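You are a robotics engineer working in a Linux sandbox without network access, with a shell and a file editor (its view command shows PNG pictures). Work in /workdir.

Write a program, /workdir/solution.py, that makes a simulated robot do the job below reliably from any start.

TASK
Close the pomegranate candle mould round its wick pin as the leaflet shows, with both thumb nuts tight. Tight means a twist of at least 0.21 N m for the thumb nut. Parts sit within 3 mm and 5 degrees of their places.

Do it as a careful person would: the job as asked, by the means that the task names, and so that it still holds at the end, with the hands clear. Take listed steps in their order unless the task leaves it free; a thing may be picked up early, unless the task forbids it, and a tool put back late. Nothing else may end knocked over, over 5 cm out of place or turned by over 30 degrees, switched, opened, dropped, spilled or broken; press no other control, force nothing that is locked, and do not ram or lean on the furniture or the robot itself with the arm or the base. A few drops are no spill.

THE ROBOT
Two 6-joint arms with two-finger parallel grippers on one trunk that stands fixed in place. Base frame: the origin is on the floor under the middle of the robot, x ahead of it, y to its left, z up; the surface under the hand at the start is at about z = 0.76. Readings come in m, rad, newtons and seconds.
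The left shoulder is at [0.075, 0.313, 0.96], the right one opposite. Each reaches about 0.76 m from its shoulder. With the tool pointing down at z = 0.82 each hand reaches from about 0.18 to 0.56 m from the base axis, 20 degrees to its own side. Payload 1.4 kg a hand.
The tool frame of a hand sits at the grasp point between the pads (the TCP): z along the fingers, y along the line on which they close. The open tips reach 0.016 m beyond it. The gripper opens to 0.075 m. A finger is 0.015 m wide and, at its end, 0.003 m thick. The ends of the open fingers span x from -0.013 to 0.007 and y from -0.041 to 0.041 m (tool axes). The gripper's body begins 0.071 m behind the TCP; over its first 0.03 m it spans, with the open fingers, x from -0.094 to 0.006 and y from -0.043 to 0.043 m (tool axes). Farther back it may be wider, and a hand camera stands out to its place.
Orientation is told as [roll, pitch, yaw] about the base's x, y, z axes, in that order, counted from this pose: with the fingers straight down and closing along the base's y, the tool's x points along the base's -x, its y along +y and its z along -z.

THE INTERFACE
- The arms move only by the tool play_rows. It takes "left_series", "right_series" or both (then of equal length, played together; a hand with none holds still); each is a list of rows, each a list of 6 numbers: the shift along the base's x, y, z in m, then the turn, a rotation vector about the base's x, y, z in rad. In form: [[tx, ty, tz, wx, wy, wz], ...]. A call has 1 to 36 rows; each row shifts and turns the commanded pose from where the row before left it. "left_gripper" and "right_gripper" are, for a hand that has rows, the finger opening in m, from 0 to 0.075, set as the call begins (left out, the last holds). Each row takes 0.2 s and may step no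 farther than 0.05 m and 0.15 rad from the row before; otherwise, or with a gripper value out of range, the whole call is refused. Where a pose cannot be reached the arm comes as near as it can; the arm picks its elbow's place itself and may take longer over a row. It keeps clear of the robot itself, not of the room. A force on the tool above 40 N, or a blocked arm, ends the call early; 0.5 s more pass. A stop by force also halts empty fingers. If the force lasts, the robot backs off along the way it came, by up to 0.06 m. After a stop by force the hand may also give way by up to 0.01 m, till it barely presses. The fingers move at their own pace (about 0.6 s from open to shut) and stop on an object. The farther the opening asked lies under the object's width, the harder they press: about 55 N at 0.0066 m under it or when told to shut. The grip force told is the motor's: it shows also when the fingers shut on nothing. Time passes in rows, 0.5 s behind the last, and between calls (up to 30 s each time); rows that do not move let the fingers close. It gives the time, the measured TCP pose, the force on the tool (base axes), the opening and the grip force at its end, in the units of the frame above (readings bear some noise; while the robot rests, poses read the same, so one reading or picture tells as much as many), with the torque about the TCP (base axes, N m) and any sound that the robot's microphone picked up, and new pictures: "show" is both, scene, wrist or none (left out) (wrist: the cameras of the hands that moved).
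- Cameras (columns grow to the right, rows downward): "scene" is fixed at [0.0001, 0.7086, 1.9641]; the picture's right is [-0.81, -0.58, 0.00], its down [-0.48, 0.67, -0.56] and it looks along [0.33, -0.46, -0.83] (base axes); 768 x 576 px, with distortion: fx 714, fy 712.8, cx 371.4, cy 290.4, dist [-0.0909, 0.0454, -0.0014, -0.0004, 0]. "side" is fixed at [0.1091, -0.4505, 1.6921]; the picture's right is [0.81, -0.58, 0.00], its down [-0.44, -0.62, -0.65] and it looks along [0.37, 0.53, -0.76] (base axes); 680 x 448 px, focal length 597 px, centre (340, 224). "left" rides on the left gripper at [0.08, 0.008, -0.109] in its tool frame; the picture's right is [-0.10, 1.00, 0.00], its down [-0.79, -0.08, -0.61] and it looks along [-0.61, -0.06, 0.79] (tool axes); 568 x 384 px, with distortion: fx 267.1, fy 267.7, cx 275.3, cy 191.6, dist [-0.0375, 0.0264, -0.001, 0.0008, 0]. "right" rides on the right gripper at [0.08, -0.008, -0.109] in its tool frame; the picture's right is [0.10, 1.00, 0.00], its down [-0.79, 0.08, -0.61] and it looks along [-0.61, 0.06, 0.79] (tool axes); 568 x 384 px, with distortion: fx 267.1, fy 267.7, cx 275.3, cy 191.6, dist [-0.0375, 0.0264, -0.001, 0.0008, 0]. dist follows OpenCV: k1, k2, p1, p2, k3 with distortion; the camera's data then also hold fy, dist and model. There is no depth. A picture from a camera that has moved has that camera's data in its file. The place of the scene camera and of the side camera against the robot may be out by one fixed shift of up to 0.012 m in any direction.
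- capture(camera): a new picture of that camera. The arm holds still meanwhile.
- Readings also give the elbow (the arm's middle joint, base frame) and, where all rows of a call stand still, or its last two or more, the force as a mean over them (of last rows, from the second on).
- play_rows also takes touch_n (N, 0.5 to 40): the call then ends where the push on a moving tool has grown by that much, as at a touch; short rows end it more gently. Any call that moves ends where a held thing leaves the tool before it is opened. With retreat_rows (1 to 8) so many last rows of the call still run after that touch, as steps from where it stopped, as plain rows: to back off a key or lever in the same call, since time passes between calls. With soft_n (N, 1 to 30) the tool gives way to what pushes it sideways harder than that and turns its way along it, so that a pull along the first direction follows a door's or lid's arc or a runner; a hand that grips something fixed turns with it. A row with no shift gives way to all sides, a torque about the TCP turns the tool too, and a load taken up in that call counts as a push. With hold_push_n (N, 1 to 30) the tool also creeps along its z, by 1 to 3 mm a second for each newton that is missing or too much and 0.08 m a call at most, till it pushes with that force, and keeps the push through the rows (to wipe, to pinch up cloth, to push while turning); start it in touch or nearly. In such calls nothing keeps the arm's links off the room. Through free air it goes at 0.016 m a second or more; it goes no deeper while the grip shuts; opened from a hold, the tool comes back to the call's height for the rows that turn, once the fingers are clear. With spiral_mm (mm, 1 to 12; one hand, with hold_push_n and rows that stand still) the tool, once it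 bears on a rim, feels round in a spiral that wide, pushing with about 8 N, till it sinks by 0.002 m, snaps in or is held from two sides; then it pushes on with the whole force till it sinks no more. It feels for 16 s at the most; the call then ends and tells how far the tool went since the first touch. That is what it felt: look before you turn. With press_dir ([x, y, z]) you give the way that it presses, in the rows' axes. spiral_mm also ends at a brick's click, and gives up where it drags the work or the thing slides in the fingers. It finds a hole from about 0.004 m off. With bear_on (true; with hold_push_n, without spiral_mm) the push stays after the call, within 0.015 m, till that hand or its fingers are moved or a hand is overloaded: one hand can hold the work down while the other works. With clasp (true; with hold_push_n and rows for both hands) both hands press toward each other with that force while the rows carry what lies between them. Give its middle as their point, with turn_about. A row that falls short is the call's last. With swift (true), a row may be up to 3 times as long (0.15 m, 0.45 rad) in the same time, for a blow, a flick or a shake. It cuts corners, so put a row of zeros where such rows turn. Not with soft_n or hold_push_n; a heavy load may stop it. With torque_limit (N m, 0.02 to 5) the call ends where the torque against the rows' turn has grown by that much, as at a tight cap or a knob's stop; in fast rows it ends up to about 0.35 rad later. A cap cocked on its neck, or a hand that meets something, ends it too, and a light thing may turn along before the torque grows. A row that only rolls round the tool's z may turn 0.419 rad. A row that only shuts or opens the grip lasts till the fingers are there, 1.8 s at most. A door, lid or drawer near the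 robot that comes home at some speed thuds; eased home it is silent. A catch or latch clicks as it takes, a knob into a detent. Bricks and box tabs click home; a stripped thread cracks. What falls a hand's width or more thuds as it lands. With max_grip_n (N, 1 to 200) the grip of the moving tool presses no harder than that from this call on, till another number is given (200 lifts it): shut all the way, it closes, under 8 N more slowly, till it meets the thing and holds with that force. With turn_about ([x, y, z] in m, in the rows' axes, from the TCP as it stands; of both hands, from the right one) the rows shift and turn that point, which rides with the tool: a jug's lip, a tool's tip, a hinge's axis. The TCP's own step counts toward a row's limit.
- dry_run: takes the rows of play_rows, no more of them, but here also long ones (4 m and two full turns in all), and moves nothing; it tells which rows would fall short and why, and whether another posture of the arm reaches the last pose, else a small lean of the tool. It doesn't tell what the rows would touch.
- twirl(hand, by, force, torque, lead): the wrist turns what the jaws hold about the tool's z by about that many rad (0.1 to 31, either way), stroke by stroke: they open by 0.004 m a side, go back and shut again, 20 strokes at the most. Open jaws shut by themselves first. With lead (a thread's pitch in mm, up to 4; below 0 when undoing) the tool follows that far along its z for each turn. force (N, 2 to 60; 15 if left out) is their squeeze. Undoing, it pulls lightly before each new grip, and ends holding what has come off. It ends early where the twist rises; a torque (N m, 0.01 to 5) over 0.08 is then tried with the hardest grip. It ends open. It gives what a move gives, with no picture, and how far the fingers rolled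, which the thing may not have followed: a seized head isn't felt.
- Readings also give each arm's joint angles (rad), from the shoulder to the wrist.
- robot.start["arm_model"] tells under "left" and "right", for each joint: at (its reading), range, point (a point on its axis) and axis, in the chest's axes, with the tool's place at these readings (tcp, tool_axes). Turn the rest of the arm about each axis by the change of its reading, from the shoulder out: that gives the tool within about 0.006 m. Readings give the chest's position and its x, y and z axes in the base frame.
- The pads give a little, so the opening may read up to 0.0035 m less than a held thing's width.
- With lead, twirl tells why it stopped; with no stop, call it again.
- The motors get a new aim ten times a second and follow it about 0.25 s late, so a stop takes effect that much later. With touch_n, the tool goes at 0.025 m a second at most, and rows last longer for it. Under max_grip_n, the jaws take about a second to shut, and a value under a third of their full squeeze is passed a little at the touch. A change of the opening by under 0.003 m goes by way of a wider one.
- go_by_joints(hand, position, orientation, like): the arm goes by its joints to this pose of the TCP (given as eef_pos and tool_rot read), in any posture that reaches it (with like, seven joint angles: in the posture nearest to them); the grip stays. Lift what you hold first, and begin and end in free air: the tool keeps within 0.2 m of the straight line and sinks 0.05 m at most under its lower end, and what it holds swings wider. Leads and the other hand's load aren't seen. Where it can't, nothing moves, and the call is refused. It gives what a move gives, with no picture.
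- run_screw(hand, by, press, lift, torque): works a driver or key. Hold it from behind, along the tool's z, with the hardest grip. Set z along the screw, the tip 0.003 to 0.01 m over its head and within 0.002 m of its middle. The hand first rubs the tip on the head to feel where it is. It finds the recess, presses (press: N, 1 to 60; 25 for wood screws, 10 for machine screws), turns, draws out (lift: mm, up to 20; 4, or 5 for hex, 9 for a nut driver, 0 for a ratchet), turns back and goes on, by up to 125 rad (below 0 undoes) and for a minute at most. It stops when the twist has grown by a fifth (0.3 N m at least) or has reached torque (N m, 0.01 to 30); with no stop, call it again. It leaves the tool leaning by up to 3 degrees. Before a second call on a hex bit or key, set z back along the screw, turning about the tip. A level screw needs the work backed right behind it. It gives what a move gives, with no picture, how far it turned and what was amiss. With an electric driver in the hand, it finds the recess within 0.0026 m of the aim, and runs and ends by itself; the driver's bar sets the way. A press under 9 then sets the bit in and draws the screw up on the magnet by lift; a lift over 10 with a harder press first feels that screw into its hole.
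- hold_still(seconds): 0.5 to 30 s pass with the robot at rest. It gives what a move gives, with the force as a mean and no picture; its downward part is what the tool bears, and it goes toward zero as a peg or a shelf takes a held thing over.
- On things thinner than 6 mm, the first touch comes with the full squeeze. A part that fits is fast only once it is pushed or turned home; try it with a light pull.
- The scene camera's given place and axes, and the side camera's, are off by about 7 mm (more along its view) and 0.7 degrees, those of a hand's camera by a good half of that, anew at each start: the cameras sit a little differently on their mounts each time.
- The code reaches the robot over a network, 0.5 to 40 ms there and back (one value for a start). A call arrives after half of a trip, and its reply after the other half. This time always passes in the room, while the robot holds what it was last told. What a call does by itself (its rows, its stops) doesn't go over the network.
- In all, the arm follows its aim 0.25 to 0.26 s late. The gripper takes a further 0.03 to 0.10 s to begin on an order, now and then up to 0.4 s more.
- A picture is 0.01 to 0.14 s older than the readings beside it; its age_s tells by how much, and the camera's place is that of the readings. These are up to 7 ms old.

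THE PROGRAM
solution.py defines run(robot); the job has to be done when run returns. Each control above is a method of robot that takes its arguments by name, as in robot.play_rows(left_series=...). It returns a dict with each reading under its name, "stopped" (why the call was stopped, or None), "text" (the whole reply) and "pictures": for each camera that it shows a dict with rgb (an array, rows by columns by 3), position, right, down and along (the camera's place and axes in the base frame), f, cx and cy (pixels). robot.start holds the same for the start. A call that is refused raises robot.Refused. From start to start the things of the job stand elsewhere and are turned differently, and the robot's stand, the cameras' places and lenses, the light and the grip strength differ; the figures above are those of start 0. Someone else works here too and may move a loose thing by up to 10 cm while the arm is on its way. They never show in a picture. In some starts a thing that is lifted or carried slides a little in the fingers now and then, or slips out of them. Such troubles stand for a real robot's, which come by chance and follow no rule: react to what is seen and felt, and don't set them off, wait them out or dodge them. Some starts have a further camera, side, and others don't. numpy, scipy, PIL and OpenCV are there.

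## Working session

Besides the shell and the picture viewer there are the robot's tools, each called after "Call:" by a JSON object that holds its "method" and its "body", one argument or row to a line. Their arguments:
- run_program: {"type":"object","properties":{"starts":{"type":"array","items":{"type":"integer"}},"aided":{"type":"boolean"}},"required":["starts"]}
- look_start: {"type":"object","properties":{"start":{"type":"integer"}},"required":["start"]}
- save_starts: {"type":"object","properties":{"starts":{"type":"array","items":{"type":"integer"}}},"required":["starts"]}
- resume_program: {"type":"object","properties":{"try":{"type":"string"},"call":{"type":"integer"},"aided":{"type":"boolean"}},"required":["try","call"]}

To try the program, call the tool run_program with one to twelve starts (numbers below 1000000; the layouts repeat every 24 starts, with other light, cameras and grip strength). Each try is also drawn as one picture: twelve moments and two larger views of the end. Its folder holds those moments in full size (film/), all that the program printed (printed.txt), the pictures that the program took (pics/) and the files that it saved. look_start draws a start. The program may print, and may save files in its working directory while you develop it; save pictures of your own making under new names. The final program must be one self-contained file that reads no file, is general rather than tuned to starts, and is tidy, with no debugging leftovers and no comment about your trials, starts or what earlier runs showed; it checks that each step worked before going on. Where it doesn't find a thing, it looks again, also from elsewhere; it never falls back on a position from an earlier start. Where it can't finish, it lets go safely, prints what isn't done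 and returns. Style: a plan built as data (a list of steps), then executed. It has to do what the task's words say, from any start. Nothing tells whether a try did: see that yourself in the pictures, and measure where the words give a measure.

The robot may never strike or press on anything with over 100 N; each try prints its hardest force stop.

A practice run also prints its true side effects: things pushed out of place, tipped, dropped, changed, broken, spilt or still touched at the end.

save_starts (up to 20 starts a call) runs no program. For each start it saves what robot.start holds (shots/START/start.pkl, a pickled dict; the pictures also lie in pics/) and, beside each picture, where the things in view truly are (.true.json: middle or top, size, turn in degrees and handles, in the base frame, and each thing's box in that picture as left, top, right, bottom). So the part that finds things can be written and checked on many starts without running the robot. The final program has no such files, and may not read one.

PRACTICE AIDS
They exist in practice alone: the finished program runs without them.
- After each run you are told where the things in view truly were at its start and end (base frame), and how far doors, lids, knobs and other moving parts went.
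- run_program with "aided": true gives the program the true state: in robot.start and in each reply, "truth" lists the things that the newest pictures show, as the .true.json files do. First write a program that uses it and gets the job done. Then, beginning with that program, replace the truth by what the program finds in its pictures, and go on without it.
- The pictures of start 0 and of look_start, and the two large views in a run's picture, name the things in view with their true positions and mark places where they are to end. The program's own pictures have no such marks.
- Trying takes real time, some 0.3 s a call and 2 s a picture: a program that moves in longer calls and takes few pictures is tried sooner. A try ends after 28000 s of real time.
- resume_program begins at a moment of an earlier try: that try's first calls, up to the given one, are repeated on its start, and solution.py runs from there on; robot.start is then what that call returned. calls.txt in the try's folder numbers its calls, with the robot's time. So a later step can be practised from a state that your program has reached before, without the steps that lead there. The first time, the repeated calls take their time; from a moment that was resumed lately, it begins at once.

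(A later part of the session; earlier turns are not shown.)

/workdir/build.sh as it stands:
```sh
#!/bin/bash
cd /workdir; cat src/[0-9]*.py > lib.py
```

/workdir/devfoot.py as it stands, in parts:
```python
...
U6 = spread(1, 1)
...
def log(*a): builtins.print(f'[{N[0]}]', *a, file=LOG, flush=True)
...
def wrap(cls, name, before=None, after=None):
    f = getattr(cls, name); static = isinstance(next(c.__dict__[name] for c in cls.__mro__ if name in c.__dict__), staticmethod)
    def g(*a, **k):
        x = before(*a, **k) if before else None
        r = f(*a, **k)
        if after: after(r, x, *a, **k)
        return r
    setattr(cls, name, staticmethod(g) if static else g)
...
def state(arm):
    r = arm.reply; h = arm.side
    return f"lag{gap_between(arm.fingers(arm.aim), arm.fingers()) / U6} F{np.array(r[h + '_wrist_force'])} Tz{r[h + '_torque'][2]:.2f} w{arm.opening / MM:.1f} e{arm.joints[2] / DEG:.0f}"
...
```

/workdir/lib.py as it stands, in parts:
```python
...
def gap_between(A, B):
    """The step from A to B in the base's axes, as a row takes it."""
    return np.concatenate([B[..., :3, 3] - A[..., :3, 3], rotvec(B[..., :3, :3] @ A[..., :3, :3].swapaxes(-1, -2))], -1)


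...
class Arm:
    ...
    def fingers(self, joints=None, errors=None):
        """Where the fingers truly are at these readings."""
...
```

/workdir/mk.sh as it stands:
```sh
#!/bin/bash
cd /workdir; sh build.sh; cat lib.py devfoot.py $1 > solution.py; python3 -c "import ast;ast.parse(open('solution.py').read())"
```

```bash
cd /workdir && cat devfoot.py; cat xstop.py; ls runs | tail -12; ls runs/049* | head -30
```

```text
# ---- dev instrumentation
import pickle, time, traceback, sys, builtins
np.set_printoptions(precision=1, suppress=True, linewidth=200)
U6 = spread(1, 1)
LOG = open('log.txt', 'w'); N = [0, 0]; T0 = time.time(); ROB = [None]; ITEMS = []; TRUTH = [[]]; TT = [0, 0]
def log(*a): builtins.print(f'[{N[0]}]', *a, file=LOG, flush=True)
def print(*a): builtins.print(*a); log('##', *a)
class Counted:
    def __init__(s, r): s.r = r; s.start = r.start; s.Refused = r.Refused; s.last = r.start
    def __reduce__(s): return (int, ())
    def __getattr__(s, k):
        f = getattr(s.r, k)
        def g(**a):
            N[0] += 1; t = time.time(); r = f(**a); s.last = r; TRUTH[0] = r.get('truth') or (TRUTH[0] if not r.get('pictures') else []); TT[1 if r.get('pictures') else 0] += time.time() - t; N[1] += bool(r.get('pictures'))
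            if r.get('stopped'): log('   STOP', r['stopped'][:140])
            for l in r.get('text', '').split('\n'):
                if any(w in l.lower() for w in ('sound', 'heard', 'short', 'thud', 'crack', 'click')): log('   TEXT', l[:200])
            return r
        return g
def overlay(v, items, s=2):
    im = cv2.resize(v.rgb, None, fx=s, fy=s, interpolation=cv2.INTER_CUBIC)
    for sh, T in items:
        P, u, n = v.lay(sh, T)
        for q in u[v.shown(sh, T, P)]: cv2.circle(im, tuple(((q + .5) * s).astype(int)), 1, (0, 255, 0), -1)
    return im[::-1, ::-1]
LASTV = [None]
def flush_view():
    if LASTV[0]:
        v, n = LASTV[0]; cv2.imwrite(f'o{n:03d}.jpg', overlay(v, ITEMS)[..., ::-1], [1, 80])
    ITEMS.clear()
def wrap(cls, name, before=None, after=None):
    f = getattr(cls, name); static = isinstance(next(c.__dict__[name] for c in cls.__mro__ if name in c.__dict__), staticmethod)
    def g(*a, **k):
        x = before(*a, **k) if before else None
        r = f(*a, **k)
        if after: after(r, x, *a, **k)
        return r
    setattr(cls, name, staticmethod(g) if static else g)
TN = {'clamp plate': 'mould clamp plate', 'pin holder': 'wick pin'}
def terr(thing):
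    tr = [t for t in TRUTH[0] if t['name'] == TN.get(thing.name, thing.name)]
    if not tr or thing.pose is None: return ''
    c = apply(thing.pose, (0, 0, {PLATE: .0425, HOLDER: .0465}.get(thing.shape, thing.shape.hull[:, 2].max() / 2)))
    t = min(tr, key=lambda t: norm(c - t['centre']))
    return f"err{(c - t['centre']) / MM} tilt {tilt(thing.pose) / DEG:.1f}/{t.get('tilt')}"
def a_look(v, x, arm):
    flush_view(); LASTV[0] = (v, N[0]); log(' look', arm.side[0], arm.fingers()[:3, 3] / MM)
    if SAVE: pickle.dump(dict(p=ROB[0].last['pictures'][arm.side], cam=v.camera, hidden=v.hidden, truth=TRUTH[0]), open(f'v{N[0]:03d}.pkl', 'wb'))
SAVE = True
wrap(Arm, 'look', after=a_look)
wrap(Arm, 'find_fingers', after=lambda r, x, arm: log('  fingers', r))
CORR = [None]
def b_corr(b, arm, thing, fit):
    ITEMS.append((JOB[0].screened(thing), fit.pose)); CORR[0] = 1
    return step_between(b.expect(arm, thing)[0], fit.pose) / U6, b.surprise(arm, thing, fit)
wrap(Belief, 'correct', b_corr, lambda r, x, b, arm, thing, fit: log('   ', thing.name[:9], 'm%.2f s%.2f' % (fit.match, fit.seen), x[0], 'sur%.1f' % x[1], terr(thing)))
def a_track(r, x, s, arm, view, thing):
    if not r and thing.pose is not None:
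        sh = s.screened(thing); T = s.belief.expect(arm, thing)[0]; f = view.fit(sh, T, stiffness(3, 3), 6)
        log('    MISS', thing.name[:9], 'm%.2f s%.2f' % (f.match, f.seen), 'sur%.1f' % s.belief.surprise(arm, thing, f) if f.match else '')
wrap(Scene, 'track', after=a_track)
def a_load(r, x, s, arm, view):
    ITEMS.append((arm.load.shape, inv(arm.lens) @ arm.in_hand))
    log('    held m%.2f' % view.fit(arm.load.shape, inv(arm.lens) @ arm.in_hand, stiffness(.3, .3), 2).match, gap_between(arm.as_grasped, arm.in_hand) / U6, 'w%.1f' % (arm.opening / MM), terr(arm.load))
wrap(Scene, 'measure_load', after=a_load)
wrap(Scene, 'recognise', lambda *a: time.time(), lambda r, x, s, v, p, c: log('    rec', c, p[:2] / MM, ' '.join('%s%d:%.2f' % (k[0].name[:3], k[1][0], f.match) for k, f in r.items()), '%.1fs' % (time.time() - x)))
wrap(Scene, 'spot_plate', after=lambda r, x, *a: log('    spot_plate', r))
def state(arm):
    r = arm.reply; h = arm.side
    return f"lag{gap_between(arm.fingers(arm.aim), arm.fingers()) / U6} F{np.array(r[h + '_wrist_force'])} Tz{r[h + '_torque'][2]:.2f} w{arm.opening / MM:.1f} e{arm.joints[2] / DEG:.0f}"
wrap(Arm, 'line', after=lambda r, x, arm, *t, **k: log('  line', 'z%.1f' % (arm.fingers()[2, 3] / MM), 'T' if k.get('trim') else '', state(arm)))
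wrap(Arm, 'torque', after=lambda r, x, arm: log('  felt', '%.3f' % r, 'z%.1f' % (arm.fingers()[2, 3] / MM)))
wrap(Handler, 'choose_grasp', lambda *a: time.time(), lambda r, x, s, th, d: log(' no grasp') if not r else log(' grasp', th.name, r[0].side, 'lean%.0f' % (180 - tilt(r[1]) / DEG), r[1][:3, 3] / MM, r[2:], '%.1fs' % (time.time() - x)))
wrap(Handler, 'draw_near', lambda s, th: print('   draw near', th.name, th.pose[:3, 3] / MM))
wrap(Handler, 'put_aside', lambda s, arm, *a: print('   put aside', arm.load.name))
wrap(Handler, 'touch_down', after=lambda r, x, s, arm, seat, entry, aside, d: log(' touch', aside / MM, (inv(s.plate.pose @ seat) @ arm.fingers() @ arm.in_hand)[:3, 3] / MM, 'entry %.0f' % (entry / MM)))
wrap(Job, 'choose_stroke', after=lambda r, x, s, n, seat: log(' stroke', r[0].side, len(r[1]), 'lean%.0f' % (180 - tilt(r[1][0]) / DEG)))
wrap(Scene, 'confirm', after=lambda r, x, s, th, *a: log(' confirm', th.name, r, (th.place[:3, 3] / MM, 'tilt%.1f' % (tilt(th.place) / DEG)) if th.place is not None else None))
def a_stands(r, x, s, base, places, *a):
    tr = {t['name']: t for t in TRUTH[0]}; S = np.concatenate(SC).reshape(-1, len(places))
    log(' stands' if len(places) < 9000 else ' toppled', r, s.pin.pose[:2, 2] / DEG if r else '', terr(s.pin), (np.array(tr['wick pin']['centre']) - tr['lower mould half']['centre'])[:2] / MM if 'wick pin' in tr and 'lower mould half' in tr else '', 'scores', ' '.join('%.2f' % sc[np.mean(S, 0).argmax()] for sc in S)); SC.clear()
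SC = []
wrap(Scene, 'pin_lies', after=lambda r, x, s, T: log(' lies', r, PIN.middle(T) / MM, terr(s.pin)))
wrap(View, 'pin_scores', after=lambda r, *a: SC.append(r))
wrap(Scene, 'pin_shows', after=a_stands)
wrap(Arm, 'grip', after=lambda r, x, arm, o: o == 0 and log('  grip w%.1f' % (arm.opening / MM)))
wrap(Job, 'resists_pull', after=lambda r, x, arm: log(' resists', r))
wrap(Job, 'twist', after=lambda r, x, *a: log(' twist', r))
JOB = [None]
wrap(Scene, '__init__', after=lambda r, x, s, robot: JOB.__setitem__(0, s))
_carry = carry_out
def carry_out(job, step):
    log('== STEP', step.what, '%.0fs' % (time.time() - T0))
    pickle.dump((job.arms, job.things, job.belief), open(f's{N[0]:03d}.pkl', 'wb')) if False else None
    return _carry(job, step)
_run = run
def run(robot):
    ROB[0] = Counted(robot); TRUTH[0] = robot.start.get('truth') or []; log('wall', time.strftime('%H:%M:%S'))
    try: _run(ROB[0])
    except Exception: print(traceback.format_exc()[-1500:])
    flush_view(); print(time.strftime('%H:%M:%S'), 'calls', N[0], 'pics', N[1], 'real %.0fs (moves %.0f, pics %.0f)' % (time.time() - T0, *TT))
# ---- dev: stops with a stretched elbow
import json
CAMS = %s
def cam(n):
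    d = CAMS[n]; return pose(Rotation.from_matrix(np.array([d[k] for k in ('right', 'down', 'along')]).T).as_matrix(), d['position'])
old_lifted, old_follow = Arm.lifted, Arm.follow
def new_lifted(self, joints):
    least = min(joints[2], 0.6)
    joints = self.solve(self.raised(self.fingers(joints)), joints)[0]
    joints = np.clip(joints + max(least - joints[2], 0) * np.array([0, -0.5, 1, -0.5, 0, 0]), *self.limits)
    while self.lacks(self.fingers(joints)) > 2 * MM and joints[1] > self.limits[0, 1]:
        joints[1] -= 0.005
    return joints
def new_follow(self, path, pace=0.02, swing=0.1, trim=False, **options):
    if trim:
        self.settle()
    rows, before, self.steady = [], self.reading if trim else self.chain(self.aim)[0], False
    for joints in path:
        after = self.chain(joints)[0]
        gap = gap_between(before, after)
        ease = np.clip(min(joints[2], self.aim[2]) / 0.7, 0.5, 1) ** 2
        count = int(max(norm(gap[:3]) / pace, norm(gap[3:]) / swing, abs(joints[2] - self.aim[2]) / (5 * pace)) / ease) + 1
        rows, before, self.aim = rows + [gap / count] * count, after, joints
    return self.play(rows[:-1] + [share * rows[-1] for share in EASE_OUT], **options)
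def run(robot):
    np.set_printoptions(precision=2, suppress=True)
    arm = Arm(robot, 'right')
    def tool(n): return arm.fingers(arm.converge(lambda q: arm.chain(q)[0], cam(n) @ inv(arm.lens), arm.solve(cam(n) @ inv(arm.lens))[0])[0])
    A, B, C = tool('447'), tool('462'), tool('386')
    for name, Arm.lifted, Arm.follow in (('old', old_lifted, old_follow), ('lift', new_lifted, old_follow), ('both', new_lifted, new_follow)):
        q = arm.solve(B)[0]; print(name, 'goal', q, 'lifted', arm.lifted(q))
        out = []
        for k in range(6):
            for T in ((A, C)[k %% 2], shift(x=0.002 * (k // 2)) @ B):
                try: arm.travel(T); out.append('.')
                except Setback as e: out.append('S%%.2f' %% arm.joints[2])
            arm.rise(pace=0.012); out.append('r' if arm.reply['stopped'] is None and 'stopped in' not in arm.reply['text'] else 'R')
        print(name, ' '.join(out), arm.reply['text'].count('stops so far') and arm.reply['text'].split('stops so far')[1][:30])
049_start418
049_start419
049_start420
049_start421
049_start422
049_start423
050_start421
051_start421
052_start421
053_start421
054_start421
055_start421
runs/049_start412:
calls.txt
film
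film.png
pics
printed.txt
solution.py

runs/049_start413:
calls.txt
film
film.png
pics
printed.txt
solution.py

runs/049_start414:
calls.txt
film
film.png
pics
printed.txt
solution.py

runs/049_start415:
calls.txt
film
film.png
pics
printed.txt
```

```bash
cd /workdir && cat src/60_scene.py
```

```text
# ---------------------------------------------------------------- finding the parts

NEAREST, FARTHEST, WIDEST = 0.15, 0.82, 0.6  # of the work area
LEAFLET_AT = 0.74  # what is printed on the leaflet seems to lie beyond this
MIDDLE_SPOTS = [(0.45, 0.0), (0.45, 0.14), (0.45, -0.14), (0.58, 0.0), (0.33, 0.0)]
SURVEY_SPOTS = [(0.53, 0.27), (0.56, -0.27), (0.63, -0.08), (0.63, -0.42), (0.63, 0.15), (0.63, 0.4), (0.4, -0.35), (0.4, 0.35),
                (0.45, -0.1), (0.45, 0.1), (0.3, -0.1), (0.3, 0.15)]
PLATE_VIEWS = [(0.22, 0, 0.15), (0.2, -0.9, 0.1), (0.2, 0.9, 0.1), (0.22, 0.4, 0.45), (0.18, -0.4, 0)]  # distance, swing, pitch
CLOSE_VIEWS = [(0, 0.1, 0.72, 0.12), (0.7, 0.5, 0.62, 0.12), (-0.7, 0.5, 0.5, 0)]  # swing, pitch, match and lead needed
PIN_VIEWS = [(swing, pitch) for pitch in (0, -0.35) for swing in (0, 0.8, -0.8, 0.4, -0.4, 1.3, -1.3)]
ROUND_PLATE = np.array([(0, 62, 0), (0, -62, 0), (92, 0, 0), (-92, 0, 0)]) * MM
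PUSHED = spread((4, 4, 0), (0, 0, 3))
IN_HOLDER, PIN_DEPTH, PIN_PLAY = shift(z=4 * MM), 10 * MM, spread(0.4, (3, 3, 1))
PIN_LEANS = np.array([shift(z=5 * MM) @ turn(x, y) @ shift(z=-5 * MM)
                      for x, y in product(np.arange(-26, 27) * 0.25 * DEG, repeat=2)])
PATCH_AREAS = {"pink": 0.122 * 0.058, "yellow": 0.028 ** 2}


def in_work_area(point, farthest=LEAFLET_AT):
    return NEAREST < point[0] < farthest and abs(point[1]) < WIDEST


class Scene:
    """The arms and the parts, and the looking that keeps track of them."""

    def __init__(self, robot):
        self.arms = self.left, self.right = Arm(robot, "left"), Arm(robot, "right")
        self.things = [Thing(shape) for shape in (PLATE, LOWER, UPPER, HOLDER, PIN, NUT, NUT)]
        self.plate, self.lower, self.upper, self.holder, self.pin, *self.nuts = self.things
        self.belief, self.searches = Belief(), Counter()
        for arm in self.arms:
            self.belief.reset(arm, ARM_SPREAD)

    def park(self, *arms):
        for arm in arms or self.arms:
            out_of_the_way = hand_pose((0.28, 0.42 * np.sign(arm.shoulder[1]), 1.0), 0, 0)
            if norm(arm.fingers()[:3, 3] - out_of_the_way[:3, 3]) > 0.05:
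                arm.travel(out_of_the_way)

    def make_room_for(self, arm):
        self.park(*(other for other in self.arms if other is not arm))

    def arm_for(self, point):
        """The free arm on that side, or near the middle the one that is there already."""
        def rank(arm):
            return bool(arm.load), norm(arm.shoulder - point) + 0.4 * norm(arm.fingers()[:3, 3] - point)
        return min(self.arms, key=rank)

    def aim_camera(self, arm, point, distance, swing=0.0, pitch=0.1):
        self.make_room_for(arm)
        arm.travel(arm.outlook(point, distance, swing, pitch))

    def look(self, arm):
        view = arm.look()
        self.belief.forget_posture(arm)
        if arm.load:
            self.measure_load(arm, view)
        return view

    def measure_load(self, arm, view):
        """Sees how the load sits in the fingers, which let it slide along their pads but hardly across them."""
        lever = adjoint(arm.as_grasped)
        prior = lever.T @ stiffness((2, 0.5, 2), (0.7, 2, 0.7)) @ lever
        def fit_from(start, reach=8):
            return view.fit(arm.load.shape, inv(arm.lens) @ start, prior, reach)
        def merit(fit):
            return (fit.match - 0.35) * fit.seen
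        fit, expected = fit_from(arm.as_grasped), max(arm.load_match - 0.15, GOOD_MATCH)
        if fit.match < expected:
            fit = max(fit, fit_from(arm.in_hand, 2), key=merit)
        if fit.match < expected:
            slides = product((0, -4, 4), (0, 4, 8, 12), (0, -5, 5))
            starts = [shift(x * MM, 0, z * MM) @ turn(y=y * DEG) @ arm.in_hand for x, z, y in slides]
            other = fit_from(arm.lens @ max(map(fit_from, starts), key=merit).pose)
            if other.match > max(fit.match + 0.1, 0.55) and merit(other) > merit(fit):
                fit, arm.as_grasped = other, arm.lens @ other.pose
        if fit.match > GOOD_MATCH:
            arm.in_hand, arm.load_match = arm.lens @ fit.pose, fit.match
        arm.doubtful = arm.doubtful or arm.load.shape is NUT and fit.match < GOOD_MATCH
        arm.load.place = arm.fingers() @ arm.in_hand

    def screened(self, thing):
        """The thing's shape, with the other things as what may hide it."""
        screens = []
        for other in self.things:
            if other.base is thing or other is not thing and other.pose is not None and thing.pose is not None:
                T = other.place if other.base is thing else inv(thing.pose) @ other.pose
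                screens += [(T, ends) for ends in other.shape.boxes if norm(T[:3, 3]) < 0.2]
        return replace(thing.shape, screens=screens)

    def track(self, arm, view, thing):
        """Corrects the belief by this view of the thing, if it shows about where it is expected."""
        if thing.pose is None:
            return False
        shape = self.screened(thing)
        T, _, cov = self.belief.expect(arm, thing)
        prior = inv(4 * cov + np.diag(spread(1, 0.7) ** 2))
        fits = [view.fit(shape, start, prior, 6) for start in (T, view.slide(shape, T)[1])]
        fits = [view.fit(shape, fit.pose, prior / 4, 2) for fit in fits if fit.match]
        for fit in sorted(fits, key=lambda fit: -fit.match * fit.seen ** 0.2):
            if thing.base is None and fit.match > SURE_MATCH and fit.seen > 0.5 and self.belief.surprise(arm, thing, fit) > 6:
                self.belief.loosen(thing, PUSHED)
            if fit.match > GOOD_MATCH and fit.seen > 0.1 and self.belief.surprise(arm, thing, fit) < 7:
                self.belief.correct(arm, thing, fit)
                return True
        return False

    def observe(self, arm, *things):
        """Takes a picture, and gives those of the things that it shows in their places."""
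        view = self.look(arm)
        return [thing for thing in things if self.track(arm, view, thing)]

    def confirm(self, thing, needed=2):
        """Whether so many views from different sides show the thing in its place on the mould; if not, it counts as lost."""
        point, under = thing.shape.middle(thing.pose), [part for part in self.mould() if part is not thing]
        arm, views = self.arm_for(point), []
        for swing in (0.6, -0.6, 0, 1.1, -1.1):
            self.aim_camera(arm, point, 0.17, swing)
            shown = self.observe(arm, *under, thing)
            if under[-1] in shown:
                views.append(thing in shown)
            if sum(views) == needed:
                return True
        if len(views) < needed:
            self.plate.lose(point)
            raise Setback("the mould isn't where it was")
        thing.lose(point)
        return False

    def pin_shows(self, base, places, lowest, needed):
        """Whether views from four sides show the pin, from so many mm up, at one of the places on the base; it is then found."""
        point = PIN.middle(base.pose @ places.mean(0) @ shift(z=0.018))
        arm, scores = self.arm_for(point), []
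        for swing in (1.1, 0.4, -0.4, -1.1):
            self.aim_camera(arm, point, 0.17, swing)
            view = self.look(arm)
            if any([self.track(arm, view, part) for part in (self.mould() if base is self.plate else [base])]):
                poses = self.belief.expect(arm, base)[0] @ places
                scores.append(np.concatenate([view.pin_scores(some, lowest) for some in np.array_split(poses, 20)]))
        if len(scores) < 3:
            base.lose(point)
            raise Setback(f"the {base.name} isn't where it was")
        score = np.mean(scores, 0)
        self.belief.put(self.pin, places[score.argmax()], PIN_PLAY, base)
        if score.max() < needed:
            self.pin.lose(point)
        return self.pin.place is not None

    def pin_stands(self, base, place):
        """Whether the pin stands at this place on the base; it is then known how it leans."""
        return self.pin_shows(base, place @ PIN_LEANS, PIN_LENGTH / 2, PIN_SHOWS)

    def mould(self):
        """What shows of the mould: the plate, and the topmost half on it."""
        return [self.plate] + [half for half in (self.lower, self.upper) if half.base is self.plate][-1:]

    def adopt(self, arm, view, thing, fit):
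        """Takes the fit for the thing's new place."""
        T = view.camera @ fit.pose
        if thing is self.plate:
            self.belief.put(thing, shift(z=TABLE - T[2, 3]) @ upright(T), spread((30, 30, 0.5), (0.05, 0.05, 10)))
        elif tilt(T) < 15 * DEG:
            self.belief.put(thing, upright(T), spread(20, (3, 3, 1 if thing.shape is NUT else 10)))
        else:
            self.belief.put(thing, T, spread(20, (10, 10, 1)))
        self.belief.correct(arm, thing, fit)

    def spot_plate(self, arm, view):
        """Looks for the plate all over the view: any red spot may be one of its wax drops."""
        places = [view.on_level(pixel, TABLE + PLATE_TOP * MM) for pixel in view.drops[view.free(view.drops)]]
        guesses = [shift(*place) @ spin @ shift(*-drop) for place in places if in_work_area(place) and view.distance(place) < 0.42
                   for drop in PLATE.drops[[0, -1]] for spin in spins(60)]
        fit = view.search(self.screened(self.plate), guesses, 12)
        if fit.match < SURE_MATCH or fit.seen < 0.5:
            return False
        if self.plate.pose is not None and self.belief.surprise(arm, self.plate, fit) < 10:
            self.belief.correct(arm, self.plate, fit)
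        else:
            self.adopt(arm, view, self.plate, fit)
        return True

    def find_plate(self, arm):
        for swing in (0, 0.6, -0.6):
            for spot in MIDDLE_SPOTS:
                self.aim_camera(arm, np.r_[spot, TABLE], 0.26, swing)
                if self.spot_plate(arm, self.look(arm)):
                    return
        raise Setback("the clamp plate is nowhere to be seen")

    def measure_hand(self, arm):
        """Finds the fingers in the hand's camera, if need be before another background."""
        for spot in SURVEY_SPOTS:
            if arm.find_fingers():
                return
            self.aim_camera(arm, np.r_[spot[0] - 0.1, abs(spot[1]) * np.sign(arm.shoulder[1]), TABLE], 0.3)
        raise Setback(f"the {arm.side} camera doesn't show the fingers clearly")

    def calibrate(self, arm):
        """Learns the arm's errors from views of the plate, which lies level on the table."""
        self.find_plate(arm)
        views = 0
        for distance, swing, pitch in PLATE_VIEWS:
            self.aim_camera(arm, apply(self.plate.pose, (0, 0, 0.03)), distance, swing * np.sign(arm.shoulder[1]), pitch)
            view = self.look(arm)
            views += self.spot_plate(arm, view) if not views else self.track(arm, view, self.plate) or self.spot_plate(arm, view)
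        if views < 4:
            raise Setback(f"the {arm.side} camera doesn't show the plate clearly")

    def strange_patches(self, view, colour):
        """Patches of the colour in the work area that no known thing accounts for."""
        known = [apply(inv(view.camera) @ thing.pose, thing.shape.hull) for thing in self.things
                 if thing.pose is not None and thing.shape.colour == colour]
        view.known = view.outline([hull for hull in known if hull[:, 2].min() > 0.02], 5)
        return [place for place in view.patches(colour, PATCH_AREAS[colour]) if in_work_area(place, FARTHEST)]

    def beside_plate(self, place):
        return norm(place[:2] - self.plate.pose[:2, 3]) < 0.13

    def recognise(self, view, place, colour):
        """For each shape of that colour and each way that it may lie: its best fit to the patch, on the table or on the mould.

        A printed nut looks like a tipped one, so as far away as the leaflet only what lies flat counts.
        """
        sight = view.camera[:3, 3] - place
        on_mould = filter(self.beside_plate, (place + sight * rise * MM / sight[2] for rise in (20, 45, 77)))
        spots = [shift(*spot - (0, 0, 13 * MM)) for spot in (place, *on_mould)]
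        fits = {}
        for shape in (shape for shape in (LOWER, UPPER, HOLDER, NUT) if shape.colour == colour):
            every = int(0.25 / shape.hull[:, 0].max())
            for lie in shape.lies:
                fits[shape, lie] = view.search(shape, [spot @ rest for spot in spots for rest in shape.rests(lie, every)])
        _, (lean, _) = max(fits, key=lambda kind: fits[kind].match)
        return fits if in_work_area(place) or lean % 180 == 0 else dict.fromkeys(fits, NO_FIT)

    def inspect(self, point, colour):
        """Close looks at a patch, till it is plain what it is; where that is a missing thing, it is found."""
        arm, votes = self.arm_for(point), Counter()
        for swing, pitch, enough, lead in CLOSE_VIEWS:
            self.aim_camera(arm, point, 0.2 if colour == "pink" else 0.17, swing, pitch)
            view = self.look(arm)
            for part in self.mould() if self.beside_plate(point) else []:
                self.track(arm, view, part)
            place = view.on_level(view.project(apply(inv(view.camera), point)), PATCH_LEVEL)
            near = [other for other in self.strange_patches(view, colour) if norm(other - place) < 0.07]
            if not near:
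                continue
            fits = self.recognise(view, min(near, key=lambda other: norm(other - place)), colour)
            votes.update({kind: fit.match for kind, fit in fits.items()})
            (kind, best), (_, second) = votes.most_common(2)
            all_agree = best > len(CLOSE_VIEWS) * GOOD_MATCH and fits[kind].match > GOOD_MATCH
            if (fits[kind].match > enough or all_agree) and best - second >= lead:
                for thing in [thing for thing in self.things if thing.shape is kind[0] and thing.place is None][:1]:
                    self.adopt(arm, view, thing, fits[kind])
                return

    def survey(self, thing, distance):
        """Views of the table, beginning where the thing last was; each survey looks from another side."""
        swing = (0, 0.7, -0.7)[self.searches[thing] % 3]
        self.searches[thing] += 1
        last = thing.last_at
        for spot in SURVEY_SPOTS if last is None else [last[:2]] + sorted(SURVEY_SPOTS, key=lambda spot: norm(spot - last[:2])):
            point = np.r_[spot, TABLE]
            arm = self.arm_for(point)
            self.aim_camera(arm, point, distance, swing)
            yield self.look(arm)

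    def find_by_colour(self, thing):
        """Looks for the thing, and on the way finds the other missing things that it sees."""
        inspected = []
        for view in self.survey(thing, 0.3):
            for colour in PATCH_AREAS:
                missing = [other for other in self.things if other.shape.colour == colour and other.place is None]
                places = [place for place in self.strange_patches(view, colour) if view.distance(place) < 0.42] if missing else []
                likeliest = [max(self.recognise(view, place, colour).items(), key=lambda item: item[1].match) for place in places]
                for (shape, _), fit in sorted(likeliest, key=lambda item: -item[1].match):
                    point = shape.middle(view.camera @ fit.pose)
                    fresh = all(norm(point - other) > 0.02 for other in inspected)
                    if fresh and fit.match > GOOD_MATCH and any(other.place is None for other in missing):
                        inspected.append(point)
                        self.inspect(point, colour)
            if thing.place is not None:
                return

    def clearest_views(self, arm, points):
        """Swings and pitches for a look at the points, those first from which the other things hide the fewest."""
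        def hidden(view):
            return (~unscreened(room, points, apply(arm.outlook(points.mean(0), 0.21, *view), CAMERA_AT))).sum()
        others = [thing for thing in self.things if thing.pose is not None and thing is not self.pin]
        room = replace(PIN, screens=[(thing.pose, ends) for thing in others for ends in thing.shape.boxes])
        return sorted(PIN_VIEWS, key=hidden)

    def pin_lies(self, T):
        """Whether close views from three sides show the pin lying at about this pose; they also tell its place."""
        pin, point, views = self.pin, PIN.middle(T), 0
        arm = self.arm_for(point)
        for tried, (swing, pitch) in enumerate(self.clearest_views(arm, apply(T, PIN.hull))):
            self.aim_camera(arm, point, 0.21, swing, pitch)
            view = self.look(arm)
            rods = [way for rod in view.lying_pins(point) for way in (rod, rod @ END_OVER_END)
                    if norm(PIN.middle(way) - point) < 0.02 and way[:3, 2] @ T[:3, 2] > np.cos(15 * DEG)]
            fit = view.fit(PIN, inv(view.camera) @ rods[0], stiffness(3, (2, 2, 0.1)), 3) if rods else NO_FIT
            if fit.match > GOOD_MATCH:
                if not views:
                    self.belief.put(pin, rods[0], spread(8, (5, 5, 0.1)))
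                self.belief.correct(arm, pin, fit)
                views += 1
            if views == 3 or tried - views == 2:
                break
        if views < 3 or not self.off_plate(pin.pose):
            pin.lose(pin.last_at)
        return pin.place is not None

    def off_plate(self, rod):
        """Whether a rod at this pose can't be one of the plate's own edges."""
        return (abs(apply(inv(self.plate.pose) @ rod, PIN.hull)[:, :2]) > (0.092, 0.062)).any()

    def pin_on_table(self, views):
        """Whether any rod that these views show on the table proves to be the pin."""
        tried = []
        for view in views:
            for rod in view.lying_pins(view.on_level(view.size * (0.5, 0.3), TABLE + 7 * MM)):
                middle = PIN.middle(rod)
                if in_work_area(middle) and self.off_plate(rod) and all(norm(middle - other) > 0.02 for other in tried):
                    tried.append(middle)
                    if self.pin_lies(rod):
                        return True
        return False

    def pin_by_half(self, places):
        """Whether the pin has fallen to one of these places by the lower half."""
        found = self.lower.base is self.plate and self.pin_shows(self.plate, self.lower.place @ places, 4, FALLEN_SHOWS)
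        if found:
            self.belief.loosen(self.pin, spread((0.7, 0.7, 3), 0))
        return found

    def look_round_plate(self):
        for point in apply(self.plate.pose, ROUND_PLATE):
            arm = self.arm_for(point)
            self.aim_camera(arm, point, 0.22, *self.clearest_views(arm, point[None])[0])
            yield self.look(arm)

    def find_pin(self):
        """The pin stands in its holder at first; once lost, it may stand there or in the mould, or lie somewhere."""
        pin, last = self.pin, self.pin.last_at
        if last is None:
            self.belief.put(pin, IN_HOLDER, PIN_PLAY, self.holder)
            return
        for base, place in [(self.holder, IN_HOLDER)] + [(self.plate, self.pin_seat())] * (self.lower.base is self.plate):
            if norm((base.pose @ place)[:2, 3] - last[:2]) < 0.12 and self.pin_stands(base, place):
                return
            pin.lose(last)
        if self.beside_plate(last) and (self.pin_by_half(pins_on_half()) or self.pin_on_table(self.look_round_plate())
                                        or self.pin_by_half(pins_against_half())):
            return
        pin.lose(last)
        self.pin_on_table(self.survey(pin, 0.22))

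    def pin_seat(self):
        return self.lower.place @ shift(z=CAVITY_FLOOR * MM - PIN_DEPTH)

    def find(self, *things):
        """Looks for those of the things, and of what they stand on, whose place isn't known."""
        for thing in things:
            if thing.base:
                self.find(thing.base)
            elif thing.place is None and thing is self.plate:
                self.find_plate(self.arm_for(thing.last_at))
            elif thing.place is None and thing is self.pin:
                self.find(self.plate, self.holder)
                self.find_pin()
            elif thing.place is None:
                self.find(self.plate)
                self.find_by_colour(thing)
            if thing.pose is None:
                raise Setback(f"the {thing.name} is nowhere to be seen")
```

```bash
cd /workdir && for f in runs/0[34]*/log.txt; do n=$(grep -c "TEXT.*short" $f); s=$(grep -c "STOP.*force" $f); [ "$n" != 0 -o "$s" != 0 ] && echo "$f short=$n forcestops=$s"; done | tail -50; grep -h "TEXT.*short" runs/0[34]*/log.txt | cut -c1-220 | sed 's/^\[[0-9]*\]//' | sed 's/[0-9.]\+/N/g' | sort | uniq -c | sort -rn | head -20
```

```text
runs/030_start4/log.txt short=3 forcestops=3
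runs/038_start5/log.txt short=0 forcestops=1
runs/040_start292/log.txt short=0 forcestops=1
runs/047_start1/log.txt short=1 forcestops=0
runs/047_start408/log.txt short=2 forcestops=0
runs/048_start2/log.txt short=0 forcestops=1
      3     TEXT left hand out of reach, approached as far as the arm can: row N (row N: the arm can't take that pose from this posture; short by N m and N rad)
      3     TEXT left hand out of reach, approached as far as the arm can: row N (row N: joint N at its end (N is at the shoulder); short by N m and N rad)
```

```bash
cd /workdir && cat runs/049_start421/printed.txt; sed -n 1,12p runs/049_start421/calls.txt | cut -c1-260; grep -n -i "stop\|short\|reach" runs/049_start421/calls.txt | cut -c1-260 | head -40
```

```text
To put the lower half over the studs: the lower mould half isn't where it was.
The wick pin stands within 2.5 degrees of upright.
To start the second thumb nut: the thumb nut slipped out of the fingers.
To start the second thumb nut: the right hand was stopped on its way.
To start the second thumb nut: the right hand was stopped on its way.
To start the second thumb nut: the right hand was stopped on its way.
To start the second thumb nut: the right hand was stopped on its way.
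To start the second thumb nut: the thumb nut slipped out of the fingers.
The thumb nut holds against 0.47 N m.
The thumb nut holds against 0.42 N m.
The thumb nut holds against 0.46 N m.
The wick pin stands within 2.5 degrees of upright.
The mould is closed and both thumb nuts are tight.
1 0.2 s capture
2 0.4 s capture
3 3.4 s play_rows
4 4.1 s play_rows
5 4.1 s capture
6 8.4 s play_rows
7 9.1 s play_rows
8 9.1 s capture
9 15.7 s play_rows
10 16.4 s play_rows
11 16.4 s capture
12 21.2 s play_rows
```

```bash
cd /workdir && for f in runs/030_start4 runs/047_start1 runs/047_start408; do echo "== $f"; grep -n -B4 -A6 "TEXT.*short" $f/log.txt | cut -c1-200 | head -70; done
```

```text
== runs/030_start4
368-[345]  touch [-2. -2.] [15.3 -1.3 10.5] entry 10
369-[346]   line z856.6  lag[ 1.5 -2.5 -6.   0.1 -0.7 -0.5] F[10.2 -4.4  9.8] Tz-0.03 w1.9 e76
370-[346] ## To stand the wick pin in the lower half: the wick pin doesn't go into its place.
371-[347] ##    put aside wick pin
372:[348]    TEXT left hand out of reach, approached as far as the arm can: row 7 (row 7: joint 4 at its end (1 is at the shoulder); short by 0.024 m and 0.07 rad)
373-[349]   line z905.0  lag[-4.4 64.6 67.7  9.9  8.9  9. ] F[-0.9  1.2  0.4] Tz-0.04 w1.8 e65
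374:[350]    TEXT left hand out of reach, approached as far as the arm can: row 2 (row 2: joint 4 at its end (1 is at the shoulder); short by 0.02 m and 0.07 rad)
375-[355]  look l [269.1  36.3 901.7]
376-[358]  look l [441.   33.  905.2]
377-[361]  look l [440.5  29.7 903.5]
378-[364]  look l [441.3  33.1 902.9]
379-[367]  look l [438.5  31.1 902.4]
380-[370]  look l [440.   32.8 903.5]
381-[370]  lies False [443.4  18.1 767. ] 
382:[371]    TEXT left hand out of reach, approached as far as the arm can: row 19 (row 19: joint 4 at its end (1 is at the shoulder); short by 0.02 m and 0.052 rad)
383-[374]  look r [ 293.7 -105.1  890.2]
384-[377]  look r [409.5  17.5 891.2]
385-[380]  look r [409.4  20.8 890.5]
386-[383]  look r [413.5  14.5 889.9]
387-[386]  look r [407.5  14.5 888.2]
388-[389]  look r [408.8  15.6 890.4]
== runs/047_start1
173-[174]   line z836.6 T lag[-0.3  0.1  0.3  0.1  0.2  0.1] F[-0.1 -0.2  0.4] Tz-0.03 w19.3 e116
174-[176]   line z826.9 T lag[ 0.5  1.4  2.6  0.1 -0.3  0.3] F[-2.8  0.  12. ] Tz0.00 w19.5 e117
175-[177]   grip w9.1
176-[177] ## To recover: the fingers missed the wick pin.
177:[178]    TEXT left hand out of reach, approached as far as the arm can: row 1 (row 1: the arm can't take that pose from this posture; short by 0.0 m and 0.122 rad)
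178-[182]  look l [464.5  66.  891.3]
179-[182]     clamp pla m0.73 s0.71 [-0.3  2.  -0.2  0.4  0.2  0.2] sur1.8 err[ 9.   5.1 -0.6] tilt 0.0/0
180-[182]     lower mou m0.81 s0.91 [ 1.1  1.4  1.5  0.5 -0.8  0.2] sur3.0 err[9.2 4.4 0.8] tilt 0.2/0
181-[185]  look l [458.7  62.2 889.4]
182-[185]     clamp pla m0.72 s0.78 [ 0.9  1.5  0.7 -0.1  0.  -0.1] sur2.4 err[ 8.7  4.1 -0.2] tilt 0.0/0
183-[185]     lower mou m0.80 s0.86 [-0.3  0.5 -0.4  0.2  0.6 -0.4] sur2.2 err[8.7 3.8 0.9] tilt 0.2/0
== runs/047_start408
121-[118]   grip w1.5
122-[119]   line z849.9  lag[ 1.6  0.3 -2.6 -0.4  0.1 -0.2] F[ 1.6 -0.1 -0.7] Tz0.00 w1.5 e51
123-[122]  look l [579.3 370.8 934.1]
124-[122]     held m0.86 [-0.7 -0.1 -0.1  0.1 -0.3 -0. ] w1.5 err[ 5.5 -5.1  0.7] tilt 5.5/6
125:[123]    TEXT left hand out of reach, approached as far as the arm can: row 3 (row 3: the arm can't take that pose from this posture; short by 0.009 m and 0.017 rad)
126-[126]  look l [583.3 321.8 939.2]
127-[126]     held m0.67 [-0.8 -0.1 -0.   0.1 -0.4 -0. ] w1.5 err[ 0.5 -4.5 -2.2] tilt 5.9/6
128-[126]     MISS clamp pla m0.00 s0.00 
129-[126]     MISS lower mou m0.00 s0.00 
130:[127]    TEXT left hand out of reach, approached as far as the arm can: row 2 (row 2: the arm can't take that pose from this posture; short by 0.015 m and 0.0 rad)
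131-[131]  look l [583.6 325.  940. ]
132-[131]     held m0.74 [-0.7 -0.1 -0.1  0.  -0.4 -0. ] w1.5 err[-2.3 -4.2 -3.4] tilt 6.0/6
133-[131]     MISS clamp pla m0.00 s0.00 
134-[131]     MISS lower mou m0.00 s0.00 
135-[134]  look l [522.1 205.4 934.2]
136-[134]     held m0.82 [-0.8 -0.1 -0.1  0.1 -0.4 -0. ] w1.5 err[ 4.6 -4.3 -0.1] tilt 7.7/8
```

```bash
cd /workdir && cat runs/055_start421/printed.txt | cut -c1-400 | head -60; echo; cat runs/054_start421/printed.txt | cut -c1-300 | head -30; tail -60 runs/055_start421/solution.py
```

```text
[ 0.88  0.76  1.07  0.92  1.5  -0.15] [37.67  9.19 90.12]
[ 0.78  0.79  1.02  0.92  1.42 -0.26] [41.5   7.25 89.9 ]
[ 0.69  0.83  0.97  0.92  1.35 -0.37] [45.24  4.94 89.71]
[ 0.59  0.86  0.92  0.92  1.28 -0.48] [48.85  2.26 89.56]
[ 0.49  0.9   0.87  0.92  1.2  -0.59] [52.29 -0.78 89.44]
[ 0.4   0.93  0.83  0.92  1.13 -0.7 ] [55.51 -4.18 89.37]
[ 0.3   0.97  0.78  0.92  1.05 -0.81] [58.46 -7.91 89.37]
[ 0.21  1.    0.73  0.92  0.98 -0.92] [ 61.11 -11.97  89.42]
[ 0.11  1.04  0.68  0.92  0.9  -1.03] [ 63.4  -16.32  89.55]
0 C 29 aim [ 0.88  0.76  1.07  0.92  1.5  -0.15] q [ 0.76  0.69  1.12  0.96  1.51 -0.18] F [-3. -3. -1.]  [0.41 0.04 0.92] 5.5 ['right hand out of reach, approached as far as the arm can: row 24 (row 24: the arm would meet the other arm; short by 0.032 m and 0.052 rad)', "right joints allow a turn about the tool's z of: [2.269, 0.0]"]
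0 B 22 aim [ 0.11  1.04  0.83  0.77  0.9  -1.03] q [ 0.23  1.17  0.32  1.19  1.09 -0.79] F [-3. -1.  0.]  [ 0.61 -0.12  0.92] 8.6 ["right hand out of reach, approached as far as the arm can: row 13 (row 13: the arm can't take that pose from this posture; short by 0.013 m and 0.017 rad)", "right joints allow a turn about the tool's z of: [0.0, 0.0]"]
0 r 7 aim [ 0.11  1.04  0.68  0.92  0.9  -1.03] q [ 0.23  1.2   0.51  1.21  1.08 -0.79] F [-4. -1. -2.] stopped in row 3  [ 0.57 -0.13  0.84] 10.9 ["right hand out of reach, approached as far as the arm can: row 2 (row 2: the arm can't take that pose from this posture; short by 0.009 m and 0.0 rad)", "right joints allow a turn about the tool's z of: [0.175, -1.222]"]
1 C 20 aim [ 0.88  0.76  1.07  0.92  1.5  -0.15] q [ 0.24  1.14  0.5   1.25  1.1  -0.78] F [ 2. -0.  0.] stopped in row 4  [ 0.57 -0.13  0.88] 14.2 ["right joints allow a turn about the tool's z of: [0.175, -1.222]"]
1 B 11 aim [ 0.11  1.04  0.83  0.77  0.9  -1.03] q [ 0.11  1.06  0.8   0.79  0.9  -1.03] F [ 6. -0.  0.]  [ 0.64 -0.16  0.87] 18.0 ["right joints allow a turn about the tool's z of: [0.524, -0.873]"]
1 r 7 aim [ 0.11  1.04  0.68  0.92  0.9  -1.03] q [ 0.11  1.05  0.65  0.93  0.9  -1.03] F [-6. -0. -0.]  [ 0.64 -0.16  0.91] 19.9 ["right joints allow a turn about the tool's z of: [0.175, -0.873]"]
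2 C 21 aim [ 0.88  0.76  1.07  0.92  1.5  -0.15] q [ 0.77  0.8   1.02  0.92  1.41 -0.28] F [-0. -1. -0.]  [0.42 0.07 0.9 ] 23.4 ['right hand out of reach, approached as far as the arm can: row 15 (row 15: the arm would meet the other arm; short by 0.004 m and 0.0 rad)', "right joints allow a turn about the tool's z of: [2.443, 0.0]"]
2 B 22 aim [ 0.11  1.04  0.83  0.77  0.9  -1.03] q [ 0.39  1.18  0.35  1.15  1.11 -0.72] F [-4. -1.  1.]  [ 0.58 -0.04  0.9 ] 25.9 ["right hand out of reach, approached as far as the arm can: row 10 (row 10: the arm can't take that pose from this posture; short by 0.013 m and 0.017 rad)", "right joints allow a turn about the tool's z of: [0.0, 0.0]"]
2 r 7 aim [ 0.11  1.04  0.68  0.92  0.9  -1.03] q [ 0.39  1.17  0.47  1.16  1.1  -0.72] F [ 1.  0. -2.] stopped in row 2  [ 0.56 -0.04  0.87] 27.6 ["right hand out of reach, approached as far as the arm can: row 1 (row 1: the arm can't take that pose from this posture; short by 0.006 m and 0.0 rad)", "right joints allow a turn about the tool's z of: [0.175, -1.222]"]

Traceback (most recent call last):
  File "solution.py", line 1820
    print(s.tag, len(a['right_series']), 'aim', s.arm.aim, 'q', np.array(r['right_joint angles'])[JOINTS], 'F', np.round(r['right_wrist_force']), (r['stopped'] or '')[:17], np.round(r['right_eef_pos'], 3)), '%.1f' % r['time'], [l[:230] for l in r['text'].split('\n') if not l.startswith(('left', 'rig
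                                                                                                                                                                                                                                                                                                            
SyntaxError: unmatched ')'

def run(robot):
    job = Job(robot)
    plan = make_plan(job)
    try:
        while plan and carry_out(job, plan[0]):
            plan.pop(0)
    finally:
        last = Step("take the hands away", job.withdraw)
        undone = "; ".join(step.what for step in plan + ([] if carry_out(job, last) else [last]))
        print(f"Not done: {undone}." if undone else "The mould is closed and both thumb nuts are tight.")
# ---- dev: stops with a stretched elbow
import json
CAMS = {'447': {'position': [0.5019, -0.0942, 0.9396], 'right': [0.3936, 0.9187, 0.0309], 'down': [0.2175, -0.1257, 0.968], 'along': [0.8931, -0.3743, -0.2492]}, '462': {'position': [0.601, -0.2915, 0.8885], 'right': [-0.9505, 0.2363, -0.2022], 'down': [-0.1663, 0.1637, 0.9724], 'along': [0.2628, 0.9578, -0.1163]}, '386': {'position': [0.3267, -0.0107, 0.9787], 'right': [-0.9071, 0.4198, -0.0314], 'down': [0.1801, 0.4545, 0.8723], 'along': [0.3805, 0.7857, -0.4878]}}
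def cam(n):
    d = CAMS[n]; return pose(Rotation.from_matrix(np.array([d[k] for k in ('right', 'down', 'along')]).T).as_matrix(), d['position'])
old_lifted, old_follow = Arm.lifted, Arm.follow
def new_lifted(self, joints):
    least = min(joints[2], 0.6)
    joints = self.solve(self.raised(self.fingers(joints)), joints)[0]
    joints = np.clip(joints + max(least - joints[2], 0) * np.array([0, -0.5, 1, -0.5, 0, 0]), *self.limits)
    while self.lacks(self.fingers(joints)) > 2 * MM and joints[1] > self.limits[0, 1]:
        joints[1] -= 0.005
    return joints
def new_follow(self, path, pace=0.02, swing=0.1, trim=False, **options):
    if trim:
        self.settle()
    rows, before, self.steady = [], self.reading if trim else self.chain(self.aim)[0], False
    for joints in path:
        after = self.chain(joints)[0]
        gap = gap_between(before, after)
        ease = np.clip(min(joints[2], self.aim[2]) / 0.7, 0.5, 1) ** 2
        count = int(max(norm(gap[:3]) / pace, norm(gap[3:]) / swing, abs(joints[2] - self.aim[2]) / (5 * pace)) / ease) + 1
        rows, before, self.aim = rows + [gap / count] * count, after, joints
    return self.play(rows[:-1] + [share * rows[-1] for share in EASE_OUT], **options)

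class R:
    def __init__(s, r): s.r, s.start, s.Refused, s.tag = r, r.start, r.Refused, ''
    def __getattr__(s, k):
        def g(**a):
            r = getattr(s.r, k)(**a)
            if k == 'play_rows':
                print(s.tag, len(a['right_series']), 'aim', s.arm.aim, 'q', np.array(r['right_joint angles'])[JOINTS], 'F', np.round(r['right_wrist_force']), (r['stopped'] or '')[:17], np.round(r['right_eef_pos'], 3), '%.1f' % r['time'], [l[:230] for l in r['text'].split('\n') if not l.startswith(('left', 'right_', 'chest', 'time', 'stop'))])
            return r
        return g
def run(robot):
    np.set_printoptions(precision=2, suppress=True)
    robot = R(robot); arm = robot.arm = Arm(robot, 'right')
    def tool(n): return arm.fingers(arm.converge(lambda q: arm.chain(q)[0], cam(n) @ inv(arm.lens), arm.solve(cam(n) @ inv(arm.lens))[0])[0])
    A, B, C = tool('447'), tool('462'), tool('386')


    way = np.linspace(arm.lifted(arm.solve(C)[0]), arm.lifted(arm.solve(B)[0]), 9)
    for q in way: print(arm.lifted(q), arm.fingers(arm.lifted(q))[:3, 3] * 100)
    for k in range(3):
        for tag, T in (('C', C), ('B', B)):
            robot.tag = f'{k} {tag}'
            try: arm.travel(T)
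            except Setback as e: pass
        robot.tag = f'{k} r'; arm.rise(pace=0.012)
```

```bash
cd /workdir && cat > xlag.py <<'EOF'
# ---- dev: log every travel
def a_follow(r, x, arm, path, *a, **k):
    g = gap_between(arm.fingers(arm.aim), arm.fingers()) / U6
    if not r or norm(g[:3]) > 15 or arm.joints[2] < 0.55:
        log('  FOLLOW', r, state(arm), 'aim', np.round(arm.aim * 100), 'q', np.round(arm.joints * 100), 'least elbow %.2f' % min(q[2] for q in path))
wrap(Arm, 'follow', after=a_follow)
SAVE = False
EOF
sh mk.sh xlag.py
```

```text
(no output)
```

Call:
{"method": "run_program", "body": {
  "starts": [421],
  "aided": true
}}

```text
start 421: the program ran to its end; ended at 1244 s after 667 calls; force stops 0; side effects: none; picture: runs/056_start421/film.png
truly, at the start (base frame, m): mould clamp plate middle [0.436, 0.099, 0.803], turned -87.0 degrees; lower mould half middle [0.372, 0.348, 0.785], turned 125.0 degrees; wick pin middle [0.571, 0.306, 0.816], turned -91.0 degrees; upper mould half middle [0.421, -0.183, 0.784], turned 90.0 degrees; thumb nut middle [0.604, -0.258, 0.769], turned -42.0 degrees; thumb nut middle [0.638, -0.175, 0.778], turned 65.0 degrees; sponge middle [0.225, -0.53, 0.776]; candle snuffer middle [0.258, -0.67, 0.775], turned 174.0 degrees; trivet middle [0.45, -0.61, 0.769], turned -85.0 degrees; lower mould board middle [0.51, 0.306, 0.775], turned -91.0 degrees; steel wax pitcher middle [0.613, -0.426, 0.808], turned 60.0 degrees; upper mould board middle [0.514, -0.121, 0.764], turned -85.0 degrees; steel wax pitcher middle [0.599, -0.637, 0.808], turned 30.0 degrees
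truly, at the end (base frame, m): mould clamp plate middle [0.436, 0.099, 0.803], turned -87.0 degrees; lower mould half middle [0.437, 0.099, 0.791], turned 93.0 degrees; wick pin middle [0.437, 0.099, 0.818], turned -113.0 degrees; upper mould half middle [0.436, 0.099, 0.823], turned -87.0 degrees; thumb nut middle [0.434, 0.145, 0.847], turned -169.0 degrees; thumb nut middle [0.438, 0.053, 0.847], turned -32.0 degrees; sponge middle [0.225, -0.53, 0.776]; trivet middle [0.45, -0.61, 0.769], turned -85.0 degrees; craft stick middle [0.47, 0.585, 0.761], turned -92.0 degrees; craft stick middle [0.482, 0.574, 0.761], turned -91.0 degrees; candle snuffer middle [0.258, -0.67, 0.775], turned 174.0 degrees; lower mould board middle [0.511, 0.306, 0.775], turned -91.0 degrees; craft stick middle [0.497, 0.591, 0.761], turned -90.0 degrees; craft stick middle [0.512, 0.569, 0.761], turned -88.0 degrees; steel wax pitcher middle [0.613, -0.426, 0.808], turned 60.0 degrees; craft stick middle [0.537, 0.597, 0.761], turned -81.0 degrees
truly, parts that move: left hot plate heat dial turns from 210 (shut) to 0 (open) degrees: 210 at the start, 210 to 210 on the way, 210 at the end; right hot plate heat dial turns from 210 (shut) to 0 (open) degrees: 210 at the start, 210 to 210 on the way, 210 at the end
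The wick pin stands within 1.6 degrees of upright.
   put aside upper mould half
To start the second thumb nut: the thumb nut slipped out of the fingers.
The thumb nut holds against 0.40 N m.
The thumb nut holds against 0.39 N m.
The thumb nut holds against 0.40 N m.
The wick pin stands within 0.5 degrees of upright.
The mould is closed and both thumb nuts are tight.
07:44:42 calls 667 pics 105 real 1555s (moves 1436, pics 66)
```

```bash
cd /workdir && cp final_v11.py solution.py && md5sum solution.py && diff -rq src src_v11; grep -n "FOLLOW\|TEXT\|STOP\|##" runs/056_start421/log.txt | cut -c1-230 | head -70; uptime; ps aux --sort=-%cpu | head -5 | cut -c1-160
```

```text
f2781fbb30e8d2a6691a239f13917468  solution.py
134:[149]   FOLLOW True lag[ 1.1 -0.6 -1.5 -0.2 -0.4 -0.1] F[ 2.2 -1.1  0.1] Tz0.02 w1.7 e22 aim [ -2. 113.  25. 148. 156.  -0.] q [ -2. 107.  39. 141. 156.  -0.] least elbow 0.25
188:[206] ## The wick pin stands within 1.6 degrees of upright.
205:[224] ##    put aside upper mould half
311:[343]    STOP stopped in row 8 (right hand): the held thing left the tool; the commanded pose is now the measured one
312:[344] ## To start the second thumb nut: the thumb nut slipped out of the fingers.
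424:[487]    STOP stopped in row 11 (left hand): the torque grew by the amount asked; the commanded pose is now the measured one
425:[488]   FOLLOW False lag[ 0.  -0.  -0.1 -0.  -0.  -0. ] F[-1.   0.1  0.6] Tz-0.05 w25.9 e63 aim [ 56.  84. 110. 109. 162.  32.] q [ 56.  84. 110. 109. 162.  32.] least elbow 1.10
454:[515] ## The thumb nut holds against 0.40 N m.
521:[604]    STOP stopped in row 14 (left hand): the torque grew by the amount asked; the commanded pose is now the measured one
522:[605]   FOLLOW False lag[-0.1  0.   0.  -0.  -0.  -0. ] F[-0.3  0.3  0.7] Tz-0.03 w25.9 e75 aim [ 37.  73. 131. 107. 159.  18.] q [ 37.  73. 131. 107. 159.  18.] least elbow 1.30
549:[630] ## The thumb nut holds against 0.39 N m.
580:[654] ## The thumb nut holds against 0.40 N m.
595:[666] ## The wick pin stands within 0.5 degrees of upright.
597:[667] ## The mould is closed and both thumb nuts are tight.
598:[667] ## 07:44:42 calls 667 pics 105 real 1555s (moves 1436, pics 66)
 08:16:16 up 19:18,  0 users,  load average: 0.00, 0.00, 0.00
USER       PID %CPU %MEM    VSZ   RSS TTY      STAT START   TIME COMMAND
root         1  0.6  0.3  67920 15204 ?        S<Ll Dec22   7:26 /process_api --firecracker-init --addr 0.0.0.0:2024 --max-ws-buffer-size 32768 --block-local-co
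root        15  0.0  0.0      0     0 ?        I    Dec22   0:15 [rcu_preempt]
root        51  0.0  0.0      0     0 ?        S    Dec22   0:13 [kswapd0]
```

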